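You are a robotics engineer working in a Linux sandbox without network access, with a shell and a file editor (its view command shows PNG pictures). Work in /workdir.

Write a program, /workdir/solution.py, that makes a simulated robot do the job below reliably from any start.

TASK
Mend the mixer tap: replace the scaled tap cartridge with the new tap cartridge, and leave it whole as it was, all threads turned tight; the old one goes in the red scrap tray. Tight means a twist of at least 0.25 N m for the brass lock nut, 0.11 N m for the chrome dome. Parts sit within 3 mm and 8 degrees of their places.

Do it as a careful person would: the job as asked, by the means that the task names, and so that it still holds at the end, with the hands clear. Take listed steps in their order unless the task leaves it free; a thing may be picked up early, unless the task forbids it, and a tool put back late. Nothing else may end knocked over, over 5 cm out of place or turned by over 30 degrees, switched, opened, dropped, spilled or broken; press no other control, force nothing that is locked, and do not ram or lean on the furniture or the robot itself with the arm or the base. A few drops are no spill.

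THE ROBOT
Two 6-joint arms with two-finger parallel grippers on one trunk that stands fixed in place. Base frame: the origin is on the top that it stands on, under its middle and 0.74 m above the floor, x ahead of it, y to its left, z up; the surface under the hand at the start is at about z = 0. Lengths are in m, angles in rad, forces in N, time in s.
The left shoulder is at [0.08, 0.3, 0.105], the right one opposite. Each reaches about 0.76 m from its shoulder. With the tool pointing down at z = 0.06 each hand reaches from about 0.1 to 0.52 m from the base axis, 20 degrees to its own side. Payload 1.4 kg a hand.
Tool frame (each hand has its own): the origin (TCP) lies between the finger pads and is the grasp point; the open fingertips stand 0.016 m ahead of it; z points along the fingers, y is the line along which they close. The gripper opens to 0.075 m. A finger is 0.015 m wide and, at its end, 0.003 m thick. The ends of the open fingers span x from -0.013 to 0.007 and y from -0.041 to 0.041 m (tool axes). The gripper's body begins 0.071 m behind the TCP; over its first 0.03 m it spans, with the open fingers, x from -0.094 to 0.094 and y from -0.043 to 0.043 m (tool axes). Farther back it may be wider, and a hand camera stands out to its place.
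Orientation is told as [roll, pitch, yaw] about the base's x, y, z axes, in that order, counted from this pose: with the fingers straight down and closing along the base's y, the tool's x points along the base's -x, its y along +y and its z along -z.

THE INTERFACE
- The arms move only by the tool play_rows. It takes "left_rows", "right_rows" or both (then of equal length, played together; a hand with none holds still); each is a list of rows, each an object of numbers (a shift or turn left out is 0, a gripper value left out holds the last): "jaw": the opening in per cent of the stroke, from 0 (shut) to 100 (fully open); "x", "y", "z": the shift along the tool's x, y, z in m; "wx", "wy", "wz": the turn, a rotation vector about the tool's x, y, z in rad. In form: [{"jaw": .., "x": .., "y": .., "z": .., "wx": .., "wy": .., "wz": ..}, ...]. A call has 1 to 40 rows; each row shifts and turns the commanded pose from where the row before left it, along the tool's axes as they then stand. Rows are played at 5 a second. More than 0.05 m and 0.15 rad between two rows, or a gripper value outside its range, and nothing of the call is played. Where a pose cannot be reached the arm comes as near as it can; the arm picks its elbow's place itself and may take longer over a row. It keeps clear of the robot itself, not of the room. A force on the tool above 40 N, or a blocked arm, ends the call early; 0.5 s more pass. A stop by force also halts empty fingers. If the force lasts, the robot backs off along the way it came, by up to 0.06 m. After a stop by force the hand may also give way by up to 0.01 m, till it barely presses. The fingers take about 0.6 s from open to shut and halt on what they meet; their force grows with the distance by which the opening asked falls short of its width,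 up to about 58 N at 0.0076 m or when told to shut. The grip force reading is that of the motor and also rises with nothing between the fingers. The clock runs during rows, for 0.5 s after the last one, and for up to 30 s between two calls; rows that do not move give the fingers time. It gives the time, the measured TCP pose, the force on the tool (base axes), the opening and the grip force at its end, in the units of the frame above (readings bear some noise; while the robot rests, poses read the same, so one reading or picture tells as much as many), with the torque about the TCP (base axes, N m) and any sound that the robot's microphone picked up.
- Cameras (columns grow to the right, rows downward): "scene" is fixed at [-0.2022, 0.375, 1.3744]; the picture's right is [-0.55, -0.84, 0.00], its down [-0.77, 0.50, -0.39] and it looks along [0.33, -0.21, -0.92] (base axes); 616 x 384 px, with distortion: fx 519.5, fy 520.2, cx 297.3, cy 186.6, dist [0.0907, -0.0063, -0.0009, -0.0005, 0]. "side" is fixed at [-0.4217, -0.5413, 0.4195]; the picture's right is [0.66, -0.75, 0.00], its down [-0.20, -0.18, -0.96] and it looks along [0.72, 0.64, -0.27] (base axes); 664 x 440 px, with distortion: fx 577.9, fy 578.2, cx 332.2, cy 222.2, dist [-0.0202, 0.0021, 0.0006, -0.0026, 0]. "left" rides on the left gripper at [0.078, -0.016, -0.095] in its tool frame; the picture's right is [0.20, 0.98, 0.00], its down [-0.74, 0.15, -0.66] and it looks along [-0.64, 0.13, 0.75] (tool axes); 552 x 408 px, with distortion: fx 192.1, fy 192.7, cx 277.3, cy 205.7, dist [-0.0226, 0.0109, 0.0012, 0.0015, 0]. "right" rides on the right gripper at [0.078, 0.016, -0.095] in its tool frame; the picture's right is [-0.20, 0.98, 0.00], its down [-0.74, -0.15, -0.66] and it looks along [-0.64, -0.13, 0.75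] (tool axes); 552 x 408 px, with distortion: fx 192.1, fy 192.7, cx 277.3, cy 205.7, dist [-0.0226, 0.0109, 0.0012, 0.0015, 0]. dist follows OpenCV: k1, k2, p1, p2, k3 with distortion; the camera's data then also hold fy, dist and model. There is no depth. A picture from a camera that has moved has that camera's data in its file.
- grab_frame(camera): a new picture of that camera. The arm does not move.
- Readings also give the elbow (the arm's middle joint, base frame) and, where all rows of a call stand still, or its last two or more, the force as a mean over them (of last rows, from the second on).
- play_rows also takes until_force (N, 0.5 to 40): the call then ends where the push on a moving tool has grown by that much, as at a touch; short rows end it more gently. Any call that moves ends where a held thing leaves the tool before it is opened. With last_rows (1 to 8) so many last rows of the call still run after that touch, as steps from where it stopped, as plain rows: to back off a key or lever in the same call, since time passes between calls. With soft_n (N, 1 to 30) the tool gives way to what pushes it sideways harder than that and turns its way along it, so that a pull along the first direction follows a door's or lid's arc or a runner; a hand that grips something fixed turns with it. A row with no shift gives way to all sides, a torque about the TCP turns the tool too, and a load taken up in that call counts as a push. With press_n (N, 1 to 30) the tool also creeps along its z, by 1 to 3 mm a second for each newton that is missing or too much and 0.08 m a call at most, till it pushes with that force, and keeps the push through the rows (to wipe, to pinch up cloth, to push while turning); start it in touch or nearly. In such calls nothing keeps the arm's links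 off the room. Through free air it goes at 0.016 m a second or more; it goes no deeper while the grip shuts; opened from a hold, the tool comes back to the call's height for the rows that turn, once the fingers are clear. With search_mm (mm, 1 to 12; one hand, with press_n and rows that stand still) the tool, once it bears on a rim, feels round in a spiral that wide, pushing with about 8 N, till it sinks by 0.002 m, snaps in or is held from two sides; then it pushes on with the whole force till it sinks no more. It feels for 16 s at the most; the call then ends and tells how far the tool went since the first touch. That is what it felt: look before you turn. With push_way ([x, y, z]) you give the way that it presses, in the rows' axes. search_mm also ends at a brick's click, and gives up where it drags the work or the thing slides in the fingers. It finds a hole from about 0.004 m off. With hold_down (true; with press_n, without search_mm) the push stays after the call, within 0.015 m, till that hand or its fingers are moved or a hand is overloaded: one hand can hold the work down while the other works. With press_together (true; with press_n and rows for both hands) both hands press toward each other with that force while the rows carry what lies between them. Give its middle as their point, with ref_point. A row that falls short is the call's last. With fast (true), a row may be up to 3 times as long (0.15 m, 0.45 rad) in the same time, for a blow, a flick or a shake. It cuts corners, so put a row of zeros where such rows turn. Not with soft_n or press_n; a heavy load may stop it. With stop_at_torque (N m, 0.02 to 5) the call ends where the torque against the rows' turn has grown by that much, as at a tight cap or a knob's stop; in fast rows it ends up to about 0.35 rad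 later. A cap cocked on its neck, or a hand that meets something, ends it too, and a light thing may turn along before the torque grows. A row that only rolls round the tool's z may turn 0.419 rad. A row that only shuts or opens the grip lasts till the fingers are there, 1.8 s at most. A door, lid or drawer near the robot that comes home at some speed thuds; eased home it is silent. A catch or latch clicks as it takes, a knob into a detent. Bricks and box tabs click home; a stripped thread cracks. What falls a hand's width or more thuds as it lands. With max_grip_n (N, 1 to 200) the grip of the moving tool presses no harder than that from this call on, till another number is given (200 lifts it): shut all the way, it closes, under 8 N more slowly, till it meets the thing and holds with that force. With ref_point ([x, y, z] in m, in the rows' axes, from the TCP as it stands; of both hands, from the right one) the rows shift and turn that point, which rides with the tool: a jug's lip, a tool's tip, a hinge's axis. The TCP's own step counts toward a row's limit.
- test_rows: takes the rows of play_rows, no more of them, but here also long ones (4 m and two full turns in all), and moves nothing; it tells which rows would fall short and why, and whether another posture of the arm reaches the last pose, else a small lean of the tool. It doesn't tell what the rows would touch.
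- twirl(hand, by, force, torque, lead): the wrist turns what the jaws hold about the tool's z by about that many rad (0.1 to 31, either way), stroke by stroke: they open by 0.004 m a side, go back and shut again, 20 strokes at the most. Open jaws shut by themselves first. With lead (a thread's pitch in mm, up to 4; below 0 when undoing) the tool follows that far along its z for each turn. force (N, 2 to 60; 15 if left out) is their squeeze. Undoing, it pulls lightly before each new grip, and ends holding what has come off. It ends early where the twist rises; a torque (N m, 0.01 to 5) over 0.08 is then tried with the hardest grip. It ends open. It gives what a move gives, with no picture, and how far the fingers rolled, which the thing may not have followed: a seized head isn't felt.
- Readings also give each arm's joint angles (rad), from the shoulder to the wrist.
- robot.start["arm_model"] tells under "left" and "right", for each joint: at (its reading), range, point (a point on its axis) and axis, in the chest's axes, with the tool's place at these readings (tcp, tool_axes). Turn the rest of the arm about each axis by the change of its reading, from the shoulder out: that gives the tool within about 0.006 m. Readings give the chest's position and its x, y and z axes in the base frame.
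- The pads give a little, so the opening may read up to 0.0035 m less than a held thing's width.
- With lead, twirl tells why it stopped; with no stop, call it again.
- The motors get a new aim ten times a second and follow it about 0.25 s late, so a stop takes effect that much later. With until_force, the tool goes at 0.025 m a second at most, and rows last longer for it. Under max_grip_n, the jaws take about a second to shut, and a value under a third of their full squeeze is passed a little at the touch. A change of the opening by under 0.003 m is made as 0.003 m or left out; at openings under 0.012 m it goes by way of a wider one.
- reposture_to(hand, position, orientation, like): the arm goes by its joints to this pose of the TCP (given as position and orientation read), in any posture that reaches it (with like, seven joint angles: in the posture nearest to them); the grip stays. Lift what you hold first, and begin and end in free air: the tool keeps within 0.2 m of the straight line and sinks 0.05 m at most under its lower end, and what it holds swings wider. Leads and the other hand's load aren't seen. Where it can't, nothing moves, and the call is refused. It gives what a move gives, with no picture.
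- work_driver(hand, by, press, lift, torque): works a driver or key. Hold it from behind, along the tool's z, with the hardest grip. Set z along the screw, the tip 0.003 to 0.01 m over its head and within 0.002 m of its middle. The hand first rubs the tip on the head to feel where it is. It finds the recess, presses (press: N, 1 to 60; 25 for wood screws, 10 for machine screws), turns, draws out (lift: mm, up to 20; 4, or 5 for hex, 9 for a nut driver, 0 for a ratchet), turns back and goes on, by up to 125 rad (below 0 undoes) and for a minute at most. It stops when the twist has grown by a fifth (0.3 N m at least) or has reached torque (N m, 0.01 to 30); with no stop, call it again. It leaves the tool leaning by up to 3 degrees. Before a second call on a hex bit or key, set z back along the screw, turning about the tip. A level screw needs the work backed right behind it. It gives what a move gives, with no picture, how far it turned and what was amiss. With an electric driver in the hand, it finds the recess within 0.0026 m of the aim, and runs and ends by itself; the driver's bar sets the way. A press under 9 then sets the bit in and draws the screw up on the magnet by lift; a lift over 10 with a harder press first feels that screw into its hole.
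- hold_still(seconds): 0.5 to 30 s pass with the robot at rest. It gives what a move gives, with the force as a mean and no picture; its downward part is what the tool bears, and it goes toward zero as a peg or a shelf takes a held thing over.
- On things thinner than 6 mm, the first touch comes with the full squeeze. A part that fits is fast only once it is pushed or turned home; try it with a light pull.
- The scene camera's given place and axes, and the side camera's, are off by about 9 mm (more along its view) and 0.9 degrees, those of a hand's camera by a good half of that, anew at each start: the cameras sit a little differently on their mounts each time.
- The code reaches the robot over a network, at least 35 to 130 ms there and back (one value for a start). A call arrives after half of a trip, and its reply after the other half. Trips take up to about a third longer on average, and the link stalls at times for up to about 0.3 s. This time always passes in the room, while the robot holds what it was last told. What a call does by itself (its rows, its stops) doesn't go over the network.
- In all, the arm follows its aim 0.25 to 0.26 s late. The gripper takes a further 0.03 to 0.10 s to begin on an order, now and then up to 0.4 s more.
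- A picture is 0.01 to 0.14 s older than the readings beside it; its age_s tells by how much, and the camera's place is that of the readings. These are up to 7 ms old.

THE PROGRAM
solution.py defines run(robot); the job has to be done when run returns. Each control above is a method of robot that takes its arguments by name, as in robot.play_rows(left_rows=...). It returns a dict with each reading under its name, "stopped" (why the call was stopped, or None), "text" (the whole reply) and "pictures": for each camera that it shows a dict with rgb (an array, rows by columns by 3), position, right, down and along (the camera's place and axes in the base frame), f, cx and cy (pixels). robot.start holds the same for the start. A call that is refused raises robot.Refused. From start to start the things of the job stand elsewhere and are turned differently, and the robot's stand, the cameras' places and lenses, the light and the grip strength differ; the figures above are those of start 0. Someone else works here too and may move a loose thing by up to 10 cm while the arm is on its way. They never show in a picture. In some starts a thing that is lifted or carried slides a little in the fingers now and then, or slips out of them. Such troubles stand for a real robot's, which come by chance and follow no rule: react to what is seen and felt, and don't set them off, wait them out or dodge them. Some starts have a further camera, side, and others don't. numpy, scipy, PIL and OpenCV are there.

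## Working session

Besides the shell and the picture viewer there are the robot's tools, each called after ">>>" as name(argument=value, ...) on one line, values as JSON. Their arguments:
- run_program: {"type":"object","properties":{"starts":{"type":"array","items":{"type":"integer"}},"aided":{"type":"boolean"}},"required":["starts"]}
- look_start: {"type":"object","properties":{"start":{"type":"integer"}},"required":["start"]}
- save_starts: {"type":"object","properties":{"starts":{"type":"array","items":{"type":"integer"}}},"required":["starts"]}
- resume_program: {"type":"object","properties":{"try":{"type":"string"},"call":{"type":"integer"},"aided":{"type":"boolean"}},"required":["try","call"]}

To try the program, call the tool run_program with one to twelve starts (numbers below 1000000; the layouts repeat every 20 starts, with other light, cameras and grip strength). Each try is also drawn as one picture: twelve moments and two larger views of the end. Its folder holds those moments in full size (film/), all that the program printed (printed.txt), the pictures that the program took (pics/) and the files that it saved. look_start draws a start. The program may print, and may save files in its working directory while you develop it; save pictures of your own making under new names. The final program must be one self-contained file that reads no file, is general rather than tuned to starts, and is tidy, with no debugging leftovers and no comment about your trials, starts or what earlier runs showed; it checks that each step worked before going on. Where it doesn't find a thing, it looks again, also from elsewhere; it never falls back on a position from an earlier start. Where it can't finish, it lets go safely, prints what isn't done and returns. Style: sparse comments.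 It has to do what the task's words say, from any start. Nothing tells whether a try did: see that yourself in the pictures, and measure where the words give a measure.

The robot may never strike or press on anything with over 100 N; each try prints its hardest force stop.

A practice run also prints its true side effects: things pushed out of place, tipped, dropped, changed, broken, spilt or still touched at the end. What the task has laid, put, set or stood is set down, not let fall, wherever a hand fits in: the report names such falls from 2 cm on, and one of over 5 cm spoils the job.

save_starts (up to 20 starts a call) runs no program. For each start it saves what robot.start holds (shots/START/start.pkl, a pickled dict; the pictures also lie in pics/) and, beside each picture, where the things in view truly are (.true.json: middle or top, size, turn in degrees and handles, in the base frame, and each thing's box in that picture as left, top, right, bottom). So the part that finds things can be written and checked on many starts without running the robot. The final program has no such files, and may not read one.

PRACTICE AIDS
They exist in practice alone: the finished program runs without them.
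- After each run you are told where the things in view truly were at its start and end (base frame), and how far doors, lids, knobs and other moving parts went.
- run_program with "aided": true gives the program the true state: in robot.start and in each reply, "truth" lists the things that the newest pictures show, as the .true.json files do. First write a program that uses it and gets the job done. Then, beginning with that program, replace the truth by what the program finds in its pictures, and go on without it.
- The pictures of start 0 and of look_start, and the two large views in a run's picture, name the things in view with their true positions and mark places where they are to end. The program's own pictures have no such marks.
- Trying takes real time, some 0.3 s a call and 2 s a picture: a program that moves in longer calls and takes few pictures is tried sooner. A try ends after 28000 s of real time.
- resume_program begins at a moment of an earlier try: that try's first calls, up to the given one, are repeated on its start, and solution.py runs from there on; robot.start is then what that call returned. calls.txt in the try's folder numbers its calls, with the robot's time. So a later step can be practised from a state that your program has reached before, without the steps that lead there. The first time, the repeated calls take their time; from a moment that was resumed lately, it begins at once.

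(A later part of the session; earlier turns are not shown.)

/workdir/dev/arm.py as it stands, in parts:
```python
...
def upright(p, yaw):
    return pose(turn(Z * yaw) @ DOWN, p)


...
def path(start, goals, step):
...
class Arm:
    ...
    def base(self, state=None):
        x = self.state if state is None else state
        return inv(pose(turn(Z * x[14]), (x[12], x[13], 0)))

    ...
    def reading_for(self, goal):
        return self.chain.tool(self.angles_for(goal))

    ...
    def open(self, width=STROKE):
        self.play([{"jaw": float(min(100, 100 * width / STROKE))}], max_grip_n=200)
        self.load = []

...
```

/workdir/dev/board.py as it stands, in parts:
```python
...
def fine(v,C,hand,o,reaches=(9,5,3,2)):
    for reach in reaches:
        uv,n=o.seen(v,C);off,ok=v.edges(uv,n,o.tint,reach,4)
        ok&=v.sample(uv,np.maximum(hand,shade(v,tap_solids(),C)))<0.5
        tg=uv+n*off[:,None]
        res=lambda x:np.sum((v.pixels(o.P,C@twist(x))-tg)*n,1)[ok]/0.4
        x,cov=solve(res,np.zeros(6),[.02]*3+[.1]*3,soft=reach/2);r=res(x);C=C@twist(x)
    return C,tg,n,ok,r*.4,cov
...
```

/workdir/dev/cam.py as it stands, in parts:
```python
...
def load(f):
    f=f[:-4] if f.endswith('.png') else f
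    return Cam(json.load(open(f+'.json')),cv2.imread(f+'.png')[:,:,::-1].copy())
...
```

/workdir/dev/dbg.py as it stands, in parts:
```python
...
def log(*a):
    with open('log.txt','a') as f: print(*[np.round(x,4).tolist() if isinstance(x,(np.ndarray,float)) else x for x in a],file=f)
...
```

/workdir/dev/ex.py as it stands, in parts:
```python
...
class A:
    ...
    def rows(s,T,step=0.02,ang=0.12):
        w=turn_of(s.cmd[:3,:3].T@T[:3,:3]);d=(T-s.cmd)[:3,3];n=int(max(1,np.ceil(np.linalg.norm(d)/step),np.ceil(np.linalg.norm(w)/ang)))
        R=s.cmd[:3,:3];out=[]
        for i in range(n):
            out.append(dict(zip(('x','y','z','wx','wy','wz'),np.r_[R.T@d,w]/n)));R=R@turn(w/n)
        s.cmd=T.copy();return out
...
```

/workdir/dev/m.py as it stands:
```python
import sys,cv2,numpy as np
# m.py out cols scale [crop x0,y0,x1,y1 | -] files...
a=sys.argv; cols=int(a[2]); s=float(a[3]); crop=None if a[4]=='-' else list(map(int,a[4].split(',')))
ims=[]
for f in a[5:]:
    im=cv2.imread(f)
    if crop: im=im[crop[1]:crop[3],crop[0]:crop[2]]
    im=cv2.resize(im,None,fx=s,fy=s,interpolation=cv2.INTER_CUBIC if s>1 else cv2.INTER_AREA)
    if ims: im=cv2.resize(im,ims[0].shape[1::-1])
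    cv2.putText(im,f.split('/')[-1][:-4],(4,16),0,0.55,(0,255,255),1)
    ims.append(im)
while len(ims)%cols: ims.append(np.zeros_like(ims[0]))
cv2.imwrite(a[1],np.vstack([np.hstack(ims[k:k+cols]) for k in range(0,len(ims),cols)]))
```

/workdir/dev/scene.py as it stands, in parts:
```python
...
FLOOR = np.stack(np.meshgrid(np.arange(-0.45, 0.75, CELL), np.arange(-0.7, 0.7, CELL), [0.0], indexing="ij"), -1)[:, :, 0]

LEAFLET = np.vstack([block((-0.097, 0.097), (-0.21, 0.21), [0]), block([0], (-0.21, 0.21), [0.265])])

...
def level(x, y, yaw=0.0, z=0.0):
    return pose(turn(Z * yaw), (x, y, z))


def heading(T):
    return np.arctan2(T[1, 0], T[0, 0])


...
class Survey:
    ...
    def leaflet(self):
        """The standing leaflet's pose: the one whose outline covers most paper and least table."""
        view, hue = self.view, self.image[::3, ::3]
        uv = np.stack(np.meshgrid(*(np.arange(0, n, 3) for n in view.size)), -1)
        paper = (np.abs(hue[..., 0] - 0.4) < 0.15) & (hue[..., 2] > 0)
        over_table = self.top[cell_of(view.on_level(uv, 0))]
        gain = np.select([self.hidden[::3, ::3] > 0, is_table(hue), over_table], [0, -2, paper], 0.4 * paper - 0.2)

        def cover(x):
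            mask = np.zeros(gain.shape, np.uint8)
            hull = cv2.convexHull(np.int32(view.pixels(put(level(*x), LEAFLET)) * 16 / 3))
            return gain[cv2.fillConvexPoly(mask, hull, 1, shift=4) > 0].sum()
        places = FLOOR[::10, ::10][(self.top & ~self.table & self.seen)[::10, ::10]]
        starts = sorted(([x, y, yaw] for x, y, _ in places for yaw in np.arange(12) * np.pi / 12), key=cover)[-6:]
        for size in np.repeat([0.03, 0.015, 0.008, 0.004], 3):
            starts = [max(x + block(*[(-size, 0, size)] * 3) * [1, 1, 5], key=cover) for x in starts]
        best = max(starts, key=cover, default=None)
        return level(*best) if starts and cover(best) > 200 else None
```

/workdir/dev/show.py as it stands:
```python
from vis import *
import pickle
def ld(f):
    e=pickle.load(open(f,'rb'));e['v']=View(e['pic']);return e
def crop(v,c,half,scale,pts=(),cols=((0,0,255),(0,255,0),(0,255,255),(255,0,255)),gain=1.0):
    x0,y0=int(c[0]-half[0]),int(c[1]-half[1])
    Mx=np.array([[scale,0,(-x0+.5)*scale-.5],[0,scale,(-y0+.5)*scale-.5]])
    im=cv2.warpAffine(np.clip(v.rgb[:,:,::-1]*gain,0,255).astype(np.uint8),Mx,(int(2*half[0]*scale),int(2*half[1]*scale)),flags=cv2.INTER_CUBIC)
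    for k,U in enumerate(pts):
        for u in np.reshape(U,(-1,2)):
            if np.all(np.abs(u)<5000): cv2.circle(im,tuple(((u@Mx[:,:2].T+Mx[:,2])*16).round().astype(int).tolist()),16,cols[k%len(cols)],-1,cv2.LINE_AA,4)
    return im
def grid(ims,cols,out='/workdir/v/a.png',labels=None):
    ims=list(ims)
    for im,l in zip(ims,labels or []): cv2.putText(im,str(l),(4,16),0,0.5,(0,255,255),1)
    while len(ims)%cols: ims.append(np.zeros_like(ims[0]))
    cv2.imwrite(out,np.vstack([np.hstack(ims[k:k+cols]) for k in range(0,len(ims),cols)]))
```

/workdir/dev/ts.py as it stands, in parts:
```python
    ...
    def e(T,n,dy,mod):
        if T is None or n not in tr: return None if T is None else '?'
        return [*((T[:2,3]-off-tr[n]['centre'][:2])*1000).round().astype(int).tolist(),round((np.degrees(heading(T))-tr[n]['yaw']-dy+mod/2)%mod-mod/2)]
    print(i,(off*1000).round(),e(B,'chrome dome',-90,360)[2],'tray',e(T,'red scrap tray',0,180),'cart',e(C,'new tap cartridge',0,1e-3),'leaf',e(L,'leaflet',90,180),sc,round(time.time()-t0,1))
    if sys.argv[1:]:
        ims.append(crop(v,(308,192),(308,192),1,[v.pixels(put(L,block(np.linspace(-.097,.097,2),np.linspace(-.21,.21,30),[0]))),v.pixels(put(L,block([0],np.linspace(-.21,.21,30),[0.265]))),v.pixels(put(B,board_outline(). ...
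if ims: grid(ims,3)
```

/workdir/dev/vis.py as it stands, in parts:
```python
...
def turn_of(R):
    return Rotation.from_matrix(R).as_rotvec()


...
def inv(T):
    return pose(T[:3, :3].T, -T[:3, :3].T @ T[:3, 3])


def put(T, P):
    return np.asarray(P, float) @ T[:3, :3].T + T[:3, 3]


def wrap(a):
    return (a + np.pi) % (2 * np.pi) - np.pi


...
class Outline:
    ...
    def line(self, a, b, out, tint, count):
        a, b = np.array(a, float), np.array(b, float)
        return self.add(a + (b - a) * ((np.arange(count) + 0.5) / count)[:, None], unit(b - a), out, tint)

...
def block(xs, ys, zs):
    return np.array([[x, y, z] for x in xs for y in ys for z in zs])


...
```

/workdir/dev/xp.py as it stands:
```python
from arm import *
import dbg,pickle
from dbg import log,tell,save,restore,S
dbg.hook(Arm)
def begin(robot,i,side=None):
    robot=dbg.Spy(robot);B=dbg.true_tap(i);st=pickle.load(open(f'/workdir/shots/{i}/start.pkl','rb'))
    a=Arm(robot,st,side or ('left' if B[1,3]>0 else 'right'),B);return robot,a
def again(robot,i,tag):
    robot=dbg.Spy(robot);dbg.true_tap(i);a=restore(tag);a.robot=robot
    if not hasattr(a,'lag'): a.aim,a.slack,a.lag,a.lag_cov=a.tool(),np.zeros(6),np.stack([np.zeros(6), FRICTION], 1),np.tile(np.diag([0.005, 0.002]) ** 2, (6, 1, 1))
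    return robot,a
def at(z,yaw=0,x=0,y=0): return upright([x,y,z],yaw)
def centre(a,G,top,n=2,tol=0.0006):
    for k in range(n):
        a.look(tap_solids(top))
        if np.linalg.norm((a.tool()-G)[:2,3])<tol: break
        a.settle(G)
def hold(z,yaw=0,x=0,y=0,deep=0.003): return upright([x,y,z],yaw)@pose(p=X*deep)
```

View /workdir/v/a.png

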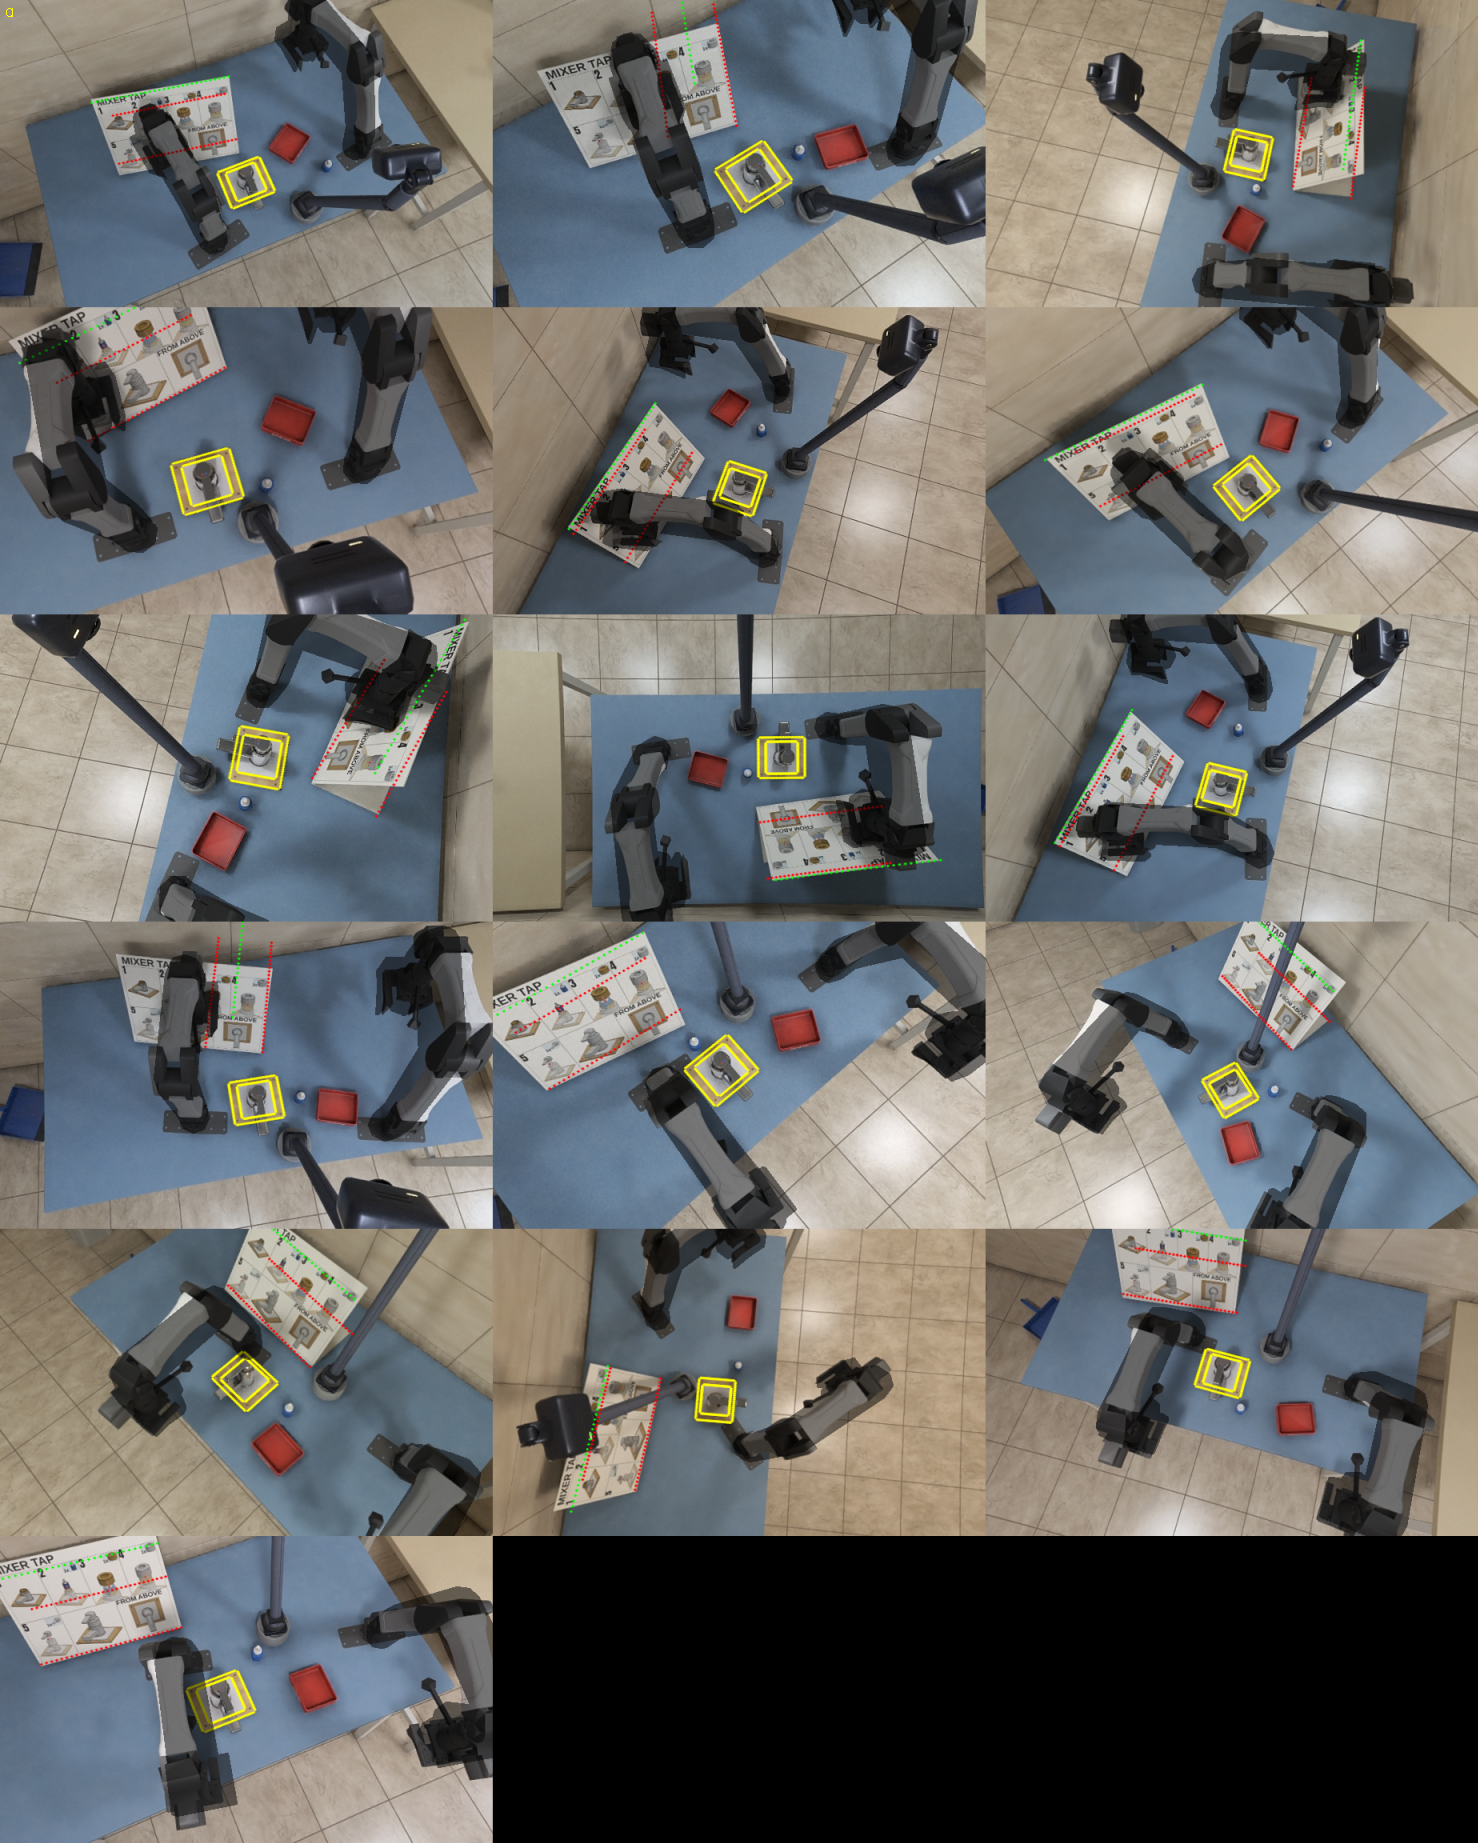

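```bash
cd /workdir; python3 - <<'E'
s=open('dev/scene.py').read()
s=s.replace("block([0], (-0.21, 0.21), [0.265])","block([-0.037], (-0.21, 0.21), [0.265])")
s=s.replace("""        paper = (np.abs(hue[..., 0] - 0.4) < 0.15) & (hue[..., 2] > 0)
""","""        paper = cv2.morphologyEx(np.uint8((np.abs(hue[..., 0] - 0.4) < 0.15) & (hue[..., 2] > 0)), cv2.MORPH_CLOSE, np.ones((5, 5)))
""")
s=s.replace("[0, -2, paper], 0.4 * paper - 0.2)","[0, -2, paper * 1.0], 0.4 * paper - 0.2)")
s=s.replace("""        places = FLOOR[::10, ::10][(self.top & ~self.table & self.seen)[::10, ::10]]
        starts = sorted(([x, y, yaw] for x, y, _ in places for yaw in np.arange(12) * np.pi / 12), key=cover)[-6:]
        for size in np.repeat([0.03, 0.015, 0.008, 0.004], 3):
            starts = [max(x + block(*[(-size, 0, size)] * 3) * [1, 1, 5], key=cover) for x in starts]
        best = max(starts, key=cover, default=None)
        return level(*best) if starts and cover(best) > 200 else None
""","""        places = FLOOR[::10, ::10][(self.top & ~self.table)[::10, ::10]]
        tries = [max(places + Z * yaw, key=cover) for yaw in np.arange(16) * np.pi / 8]
        for size in np.repeat([0.03, 0.015, 0.008, 0.004], 3):
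            tries = [max(x + block(*[(-size, 0, size)] * 3) * [1, 1, 5], key=cover) for x in tries]
        best = max(tries, key=cover)
        return level(*best) if cover(best) > 200 else None
""")
open('dev/scene.py','w').write(s)
s=open('dev/ts.py').read()
s=s.replace("e(L,'leaflet',90,180)","e(L,'leaflet',-90,360),round(np.degrees(wrap(heading(L)-heading(B))))").replace("block([0],np","block([-0.037],np")
open('dev/ts.py','w').write(s)
E
python3 dev/ts.py | sed 's/, / /g; s/\[.*leaf//; s/\[0\..*//' | paste - - - - - 
```

```text
0  [17 -2 1] -10 	1  ? -15 	2  ? 7 	3  ? 9 	4  ? 0 
5  ? 9 	6  ? -2 	7  ? -21 	8  ? 1 	9  [7 1 0] -14 
10  [17 0 -1] 7 	11  ? 7 	12  ? -7 	13  ? 7 	14  ? -12 
15  ? 1 	16  ? -5 	17  [9 3 0] 13 	18  [16 -9 0] -9 	19  ? -5 
20  [16 -1 0] -12 	21  ? -14 	22  ? 7 	23  ? 11 	24  ? 0 
25  ? 8 	26  ? -1 	27  ? -19 	28  ? 2 	29  [12 3 -3] -17 
30  [19 5 0] 7 	31  ? 7 	32  ? -7 	33  ? 8 	34  ? -14 
35  ? -1 	36  ? -4 	37  [2 3 0] 13 	38  [10 -8 0] -8 	39  ? -5 
40  [19 -3 1] -10 	41  ? -15 	42  ? 6 	43  ? 11 	44  ? -1 
45  ? 9 	46  ? -1 	47  ? -20 	48  ? 1 	49  [18 0 0] -14 
50  [13 5 -2] 5 	51  ? 7 	52  ? -8 	53  ? 8 	54  ? -13 
55  ? 2 	56  ? -5 	57  [6 1 0] 14 	58  [12 -4 0] -9 	59  ? -5 
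60  [16 -6 0] -11 	61  ? -14 	62  ? 7 	63  ? 12 	64  ? -1 
65  ? 9 	66  ? -1 	67  ? -19 	68  ? 2 	69  [10 4 2] -13 
70  [14 6 0] 7 	71  ? 7 	72  ? -7 	73  ? 7 	74  ? -15 
75  ? 2 	76  ? -4 	77  [3 4 0] 14 	78  [13 -6 0] -8 	79  ? -5 
```

```bash
cd /workdir; sed -i 's/block(\[-0.037\]/block([-0.057]/' dev/scene.py dev/ts.py; python3 dev/ts.py 0 9 10 17 18 20 29 30 37 38 40 49 | sed 's/, / /g; s/\[.*leaf//; s/\[0\..*//' | paste - - - - - 
cat > solution.py <<'E'
import sys; sys.path.insert(0,'/workdir/dev')
from xp import *
def run(robot):
    robot,a=begin(robot,16)
    def test(goals,tag):
        keep=a.command.copy();rows=[]
        for T in goals:
            R=a.command[:3,:3];T=a.reading_for(T);rows.append(dict(zip(('x','y','z','wx','wy','wz'),map(float,np.r_[R.T@(T-a.command)[:3,3],turn_of(R.T@T[:3,:3])]))));a.command=T
        a.command=keep
        r=robot.test_rows(right_rows=rows);log(tag,{k:v for k,v in r.items() if k not in ('pictures',)})
    y0=np.arctan2(*(a.base()[:3,:3]@(inv(a.base())[:3,3]-a.chain.foot))[1::-1]);log('y0',np.degrees(y0),inv(a.base())[:3,3])
    test([at(0.15,y0)],'near')
    test([at(0.15,y0),at(0.09,y0)]+[at(0.09,y0+k*0.2) for k in range(1,11)],'plus')
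    test([at(0.15,y0),at(0.09,y0)]+[at(0.09,y0-k*0.2) for k in range(1,11)],'minus')
    B=a.base()
    for z in (0.02,0.15):
        test([at(0.15,y0)]+[B@upright([x,0.0,z],np.pi/2) for x in np.arange(0.2,-0.01,-0.02)],f'post side {z}')
        test([at(0.15,y0)]+[B@upright([x,0.0,z],0.3) for x in np.arange(0.2,-0.01,-0.02)],f'post cam {z}')
        for yaw in (0,1.5,-1.5): test([at(0.15,y0)]+[B@upright([x,-0.3,z],yaw) for x in np.arange(0.34,0.1,-0.02)],f'base {z} {yaw}')
E
```

```text
0  [6 2 -1] -12 	9  [4 1 0] -15 	10  [6 2 -1] 7 	17  [7 -2 1] 14 	18  [3 -1 -1] -9 
20  [2 5 2] -10 	29  [4 3 -1] -15 	30  [4 5 0] 8 	37  [1 8 1] 15 	38  [-1 3 -1] -9 
40  [6 3 1] -11 	49  [3 0 -1] -15 			
```

>>> run_program(starts=[16])

```text
start 16: the program ran to its end; ended at 2 s after 13 calls; force stops 0; side effects: none; picture: runs/025_start16/film.png
truly, at the start (base frame, m): new tap cartridge middle [0.074, 0.144, 0.032], turned -130.0 degrees; chrome dome middle [0.033, -0.111, 0.085], turned 59.0 degrees; tap lever middle [0.058, -0.126, 0.117], turned 59.0 degrees; red scrap tray top [0.243, 0.03, 0.004], turned -91.0 degrees; red scrap tray middle [0.243, 0.03, 0.014], turned 89.0 degrees
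truly, at the end (base frame, m): new tap cartridge middle [0.074, 0.144, 0.032], turned -130.0 degrees; chrome dome middle [0.033, -0.111, 0.085], turned 59.0 degrees; tap lever middle [0.058, -0.126, 0.117], turned 59.0 degrees; red scrap tray top [0.243, 0.03, 0.004], turned -91.0 degrees; red scrap tray middle [0.243, 0.03, 0.014], turned 89.0 degrees
```

```bash
cd /workdir; cut -c1-900 runs/025_start16/log.txt
```

```text
y0 129.1301 [0.033, -0.111, 0.0]
near {'stopped': None, 'text': 'every row is in reach', 'every row is in reach': ''}
plus {'stopped': None, 'text': "right hand would fall short: row 5, 6, 7, 8, 9, 10, 11, 12 (row 5: the arm would meet the robot's body; short by 0.001 m and 0.209 rad; another posture of the arm reaches the last pose)", 'right hand would fall short': "row 5, 6, 7, 8, 9, 10, 11, 12 (row 5: the arm would meet the robot's body; short by 0.001 m and 0.209 rad; another posture of the arm reaches the last pose)"}
minus {'stopped': None, 'text': "right hand would fall short: row 3, 4, 5, 6, 7, 8, 9, 10, 11, 12 (row 3: the arm would meet the robot's body; short by 0.001 m and 0.122 rad; another posture of the arm reaches the last pose)", 'right hand would fall short': "row 3, 4, 5, 6, 7, 8, 9, 10, 11, 12 (row 3: the arm would meet the robot's body; short by 0.001 m and 0.122 rad; another posture of the arm reaches the last pose)"}
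post side 0.02 {'stopped': None, 'text': "right hand would fall short: row 2, 3, 4, 5, 6, 7, 8, 9, 10, 11, 12 (row 2: the arm would meet the robot's body; short by 0.223 m and 0.14 rad; no clear posture reaches the last pose from here)", 'right hand would fall short': "row 2, 3, 4, 5, 6, 7, 8, 9, 10, 11, 12 (row 2: the arm would meet the robot's body; short by 0.223 m and 0.14 rad; no clear posture reaches the last pose from here)"}
post cam 0.02 {'stopped': None, 'text': "right hand would fall short: row 2, 7, 8, 9, 10, 11, 12 (row 2: the arm would meet the robot's body; short by 0.229 m and 1.361 rad; no clear posture reaches the last pose from here)", 'right hand would fall short': "row 2, 7, 8, 9, 10, 11, 12 (row 2: the arm would meet the robot's body; short by 0.229 m and 1.361 rad; no clear posture reaches the last pose from here)"}
base 0.02 0 {'stopped': None, 'text': "right hand would fall short: row 8, 9, 10, 11, 12, 13 (row 8: the arm would meet the robot's body; short by 0.004 m and 0.0 rad; no clear posture reaches the last pose from here)", 'right hand would fall short': "row 8, 9, 10, 11, 12, 13 (row 8: the arm would meet the robot's body; short by 0.004 m and 0.0 rad; no clear posture reaches the last pose from here)"}
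base 0.02 1.5 {'stopped': None, 'text': "right hand would fall short: row 10, 11, 12, 13 (row 10: the arm would meet the robot's body; short by 0.006 m and 0.0 rad; no clear posture reaches the last pose from here)", 'right hand would fall short': "row 10, 11, 12, 13 (row 10: the arm would meet the robot's body; short by 0.006 m and 0.0 rad; no clear posture reaches the last pose from here)"}
base 0.02 -1.5 {'stopped': None, 'text': 'right hand would fall short: row 2, 3, 4, 5, 6, 7, 8, 9, 10, 11, 12, 13 (row 2: joint 6 at its end (1 is at the shoulder); short by 0.213 m and 1.693 rad; no clear posture reaches the last pose from here)', 'right hand would fall short': 'row 2, 3, 4, 5, 6, 7, 8, 9, 10, 11, 12, 13 (row 2: joint 6 at its end (1 is at the shoulder); short by 0.213 m and 1.693 rad; no clear posture reaches the last pose from here)'}
post side 0.15 {'stopped': None, 'text': "right hand would fall short: row 10, 11, 12 (row 10: the arm would meet the robot's body; short by 0.008 m and 0.0 rad; no clear posture reaches the last pose from here)", 'right hand would fall short': "row 10, 11, 12 (row 10: the arm would meet the robot's body; short by 0.008 m and 0.0 rad; no clear posture reaches the last pose from here)"}
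post cam 0.15 {'stopped': None, 'text': "right hand would fall short: row 10, 11, 12 (row 10: the arm would meet the robot's body; short by 0.024 m and 0.0 rad; no clear posture reaches the last pose from here; it does with the tool turned by [0.244, 0.07, 0.0] rad about the base axes)", 'right hand would fall short': "row 10, 11, 12 (row 10: the arm would meet the robot's body; short by 0.024 m and 0.0 rad; no clear posture reaches the last pose from here; it does with the tool turned by [0.244, 0.07, 0.0] rad about the base axes)"}
base 0.15 0 {'stopped': None, 'text': 'right hand would fall short: row 12, 13 (row 12: joint 4 at its end (1 is at the shoulder); short by 0.02 m and 0.0 rad; no clear posture reaches the last pose from here)', 'right hand would fall short': 'row 12, 13 (row 12: joint 4 at its end (1 is at the shoulder); short by 0.02 m and 0.0 rad; no clear posture reaches the last pose from here)'}
base 0.15 1.5 {'stopped': None, 'text': 'right hand would fall short: row 10, 11, 12, 13 (row 10: joint 4 at its end (1 is at the shoulder); short by 0.016 m and 0.0 rad; no clear posture reaches the last pose from here)', 'right hand would fall short': 'row 10, 11, 12, 13 (row 10: joint 4 at its end (1 is at the shoulder); short by 0.016 m and 0.0 rad; no clear posture reaches the last pose from here)'}
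base 0.15 -1.5 {'stopped': None, 'text': 'right hand would fall short: row 2, 3, 4, 5, 6, 7, 8, 9, 10, 11, 12, 13 (row 2: joint 4 at its end (1 is at the shoulder); short by 0.234 m and 2.007 rad; no clear posture reaches the last pose from here)', 'right hand would fall short': 'row 2, 3, 4, 5, 6, 7, 8, 9, 10, 11, 12, 13 (row 2: joint 4 at its end (1 is at the shoulder); short by 0.234 m and 2.007 rad; no clear posture reaches the last pose from here)'}
```

```bash
cd /workdir
cat > solution.py <<'E'
import sys,re; sys.path.insert(0,'/workdir/dev')
from xp import *
def run(robot):
    robot,a=begin(robot,16);out=[]
    def test(goals):
        C=a.command;rows=[]
        for T in goals:
            R=C[:3,:3];rows.append(dict(zip(('x','y','z','wx','wy','wz'),map(float,np.r_[R.T@(T-C)[:3,3],turn_of(R.T@T[:3,:3])]))));C=T
        t=robot.test_rows(right_rows=rows)['text'];m=re.search(r'\(row (\d+): ([^;]*)',t)
        return (int(m[1])-1,m[2]) if m else (None,'')
    def P(x,y,z,roll): return upright([x,y,z],np.arctan2(y+.3,x-.06)+roll)
    def probe(y,z,roll,x0,x1):
        pre=[P(.3,-.25,.12,0),P(x0,y,.12,0),P(x0,y,.12,roll/2),P(x0,y,.12,roll),P(x0,y,z,roll)]
        xs=np.linspace(x0,x1,21)[1:];k,why=test(pre+[P(x,y,z,roll) for x in xs])
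        if k is None: out.append((P(x1,y,z,roll),'free',y,z,roll));return
        if k<5: return
        k-=5;fine=np.linspace(xs[k]-(xs[1]-xs[0]),xs[k],11)[1:];j,why=test(pre+[P(x,y,z,roll) for x in [*xs[:k],*fine]])
        if j is not None: out.append((P(fine[j-5-k],y,z,roll),why,y,z,roll))
    for z in (0.02,0.06,0.09,0.12,0.15):
        for roll in np.linspace(-1.8,1.8,13):
            for y in (0.0,-0.06,-0.11): probe(y,z,roll,.22,-.04)
            if z<0.13 and roll>=0: probe(-.3,z,roll,.34,.1)
    pickle.dump(out,open('/workdir/dev/probe.pkl','wb'))
E
```

```text
(no output)
```

>>> run_program(starts=[16], aided=true)

```text
start 16: the program ran to its end; ended at 61 s after 426 calls; force stops 0; side effects: none; picture: runs/026_start16/film.png
truly, at the start (base frame, m): new tap cartridge middle [0.074, 0.144, 0.032], turned -130.0 degrees; chrome dome middle [0.033, -0.111, 0.085], turned 59.0 degrees; tap lever middle [0.058, -0.126, 0.117], turned 59.0 degrees; red scrap tray top [0.243, 0.03, 0.004], turned -91.0 degrees; red scrap tray middle [0.243, 0.03, 0.014], turned 89.0 degrees
truly, at the end (base frame, m): new tap cartridge middle [0.074, 0.144, 0.032], turned -130.0 degrees; chrome dome middle [0.033, -0.111, 0.085], turned 59.0 degrees; tap lever middle [0.058, -0.126, 0.117], turned 59.0 degrees; red scrap tray top [0.243, 0.03, 0.004], turned -91.0 degrees; red scrap tray middle [0.243, 0.03, 0.014], turned 89.0 degrees
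```

```bash
cd /workdir; python3 - <<'E'
import pickle,numpy as np
o=pickle.load(open('dev/probe.pkl','rb'));print(len(o),set(w for _,w,*_ in o))
for y in (0,-.06,-.11,-.3):
    print('y',y)
    for z in (0.02,0.06,0.09,0.12,0.15):
        d={round(r,1):(T,w) for T,w,yy,zz,r in o if yy==y and zz==z}
        print(' ',z,' '.join((f"{d[r][0][0,3]*1000:4.0f}{'b' if 'body' in d[r][1] else d[r][1][0]}" if r in d else '    -') for r in np.linspace(-1.8,1.8,13).round(1)))
E
python3 dev/m.py v/a.png 2 1.3 - shots/{16,3,8,13}/pics/000_side.png 2>&1 | tail -1; ls shots/*/pics/000_side.png | wc -l; ls shots/{?,1?}/pics/000_side.png | tr '\n' ' '
```

```text
215 {'free', "the arm would meet the robot's body"}
y 0
  0.02   55b   94b  107b   70b   86b   96b     -  103b  112b  121b  141b  132b  124b
  0.06   52b   85b   93b   70b   81b     -   93b   93b   94b  104b  121b  106b   98b
  0.09   44b   78b   81b   47b   61b   70b   73b   76b     -   95b  111b   94b   87b
  0.12   35b   70b   69b   -1b   43b   54b   55b   55b   67b   87b   99b   82b   78b
  0.15   30b   60b   59b  -11b   35b   44b   44b   44b   57b   81b   86b   70b   68b
y -0.06
  0.02   94b   59b   70b   80b   83b   85b   94b  102b  119b  128b  111b  108b  122b
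  0.06   77b   56b   65b   69b   69b   69b   77b   86b  104b   91b   81b   93b  106b
  0.09   65b   37b   43b   44b   48b   54b   61b   78b   95b   77b   69b   85b   96b
  0.12   55b   13b   24b   26b   29b   39b   52b   69b   85b   67b   60b   76b   86b
  0.15   44b    4b   15b   16b   20b   30b   44b   63b   76b   54b   50b   67b   74b
y -0.11
  0.02  -22b    2b   21b   34b   46b   61b   80b   91b   56b   68b   81b   91b  -40f
  0.06  -32b  -22b  -11b    9b   29b   47b   61b   33b   43b   51b   60b  -40f  -40f
  0.09  -40b  -30b  -18b    3b   22b   41b   16b   26b   35b   44b   47b  -40f  -40f
  0.12  -40f  -37b  -26b   -5b   15b   33b    8b   20b   30b   38b   35b  -40f  -40f
  0.15  -40f  -40f  -31b  -11b    7b   25b    2b   13b   24b   30b   17b  -40f  -40f
y -0.3
  0.02     -     -     -     -     -     -     -  219b  206b  170b  179b  184b  190b
  0.06     -     -     -     -     -     -     -  206b  189b  168b  182b  184b  188b
  0.09     -     -     -     -     -     -     -  168b  148b  161b     -  172b  178b
  0.12     -     -     -     -     -     -     -  140b  148b  159b  164b  165b  165b
  0.15     -     -     -     -     -     -     -     -     -     -     -     -     -
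80
shots/0/pics/000_side.png shots/1/pics/000_side.png shots/10/pics/000_side.png shots/11/pics/000_side.png shots/12/pics/000_side.png shots/13/pics/000_side.png shots/14/pics/000_side.png shots/15/pics/000_side.png shots/16/pics/000_side.png shots/17/pics/000_side.png shots/18/pics/000_side.png shots/19/pics/000_side.png shots/2/pics/000_side.png shots/3/pics/000_side.png shots/4/pics/000_side.png shots/5/pics/000_side.png shots/6/pics/000_side.png shots/7/pics/000_side.png shots/8/pics/000_side.png shots/9/pics/000_side.png 
```

```bash
cd /workdir; cat > /tmp/a.py <<'E'
import sys;sys.path.insert(0,'dev')
from show import *
o=pickle.load(open('dev/probe.pkl','rb'));ims=[]
for z in (0.02,0.06,0.09,0.12,0.15):
    im=np.zeros((380,380,3),np.uint8);f=lambda p:(int(190+p[0]*1150),int(190-p[1]*1150))
    for g in np.arange(-.15,.151,.05): cv2.line(im,f((g,-.2)),f((g,.2)),(60,60,60));cv2.line(im,f((-.2,g)),f((.2,g)),(60,60,60))
    for T,w,y,zz,r in o:
        if zz==z and w!='free':
            c=np.array([0.06,-.3,0]) if y==-.3 else np.array([-(z+.08)*0.33+0.02,0,0])
            cv2.circle(im,f(put(inv(T),c)),3,{0:(0,0,255),-.06:(0,255,0),-.11:(255,200,0),-.3:(255,255,255)}[y],-1)
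    ims.append(im)
grid(ims,5,'v/a.png',labels=[0.02,0.06,0.09,0.12,0.15])
E
python3 /tmp/a.py; python3 dev/m.py v/b.png 3 0.95 - shots/{16,3,8,13,0,10}/pics/000_side.png; python3 - <<'E'
import cv2,numpy as np
a=cv2.imread('/workdir/v/a.png');b=cv2.imread('/workdir/v/b.png');b=cv2.resize(b,(a.shape[1],b.shape[0]*a.shape[1]//b.shape[1]));cv2.imwrite('/workdir/v/a.png',np.vstack([a,b]))
E
```

```text
(no output)
```

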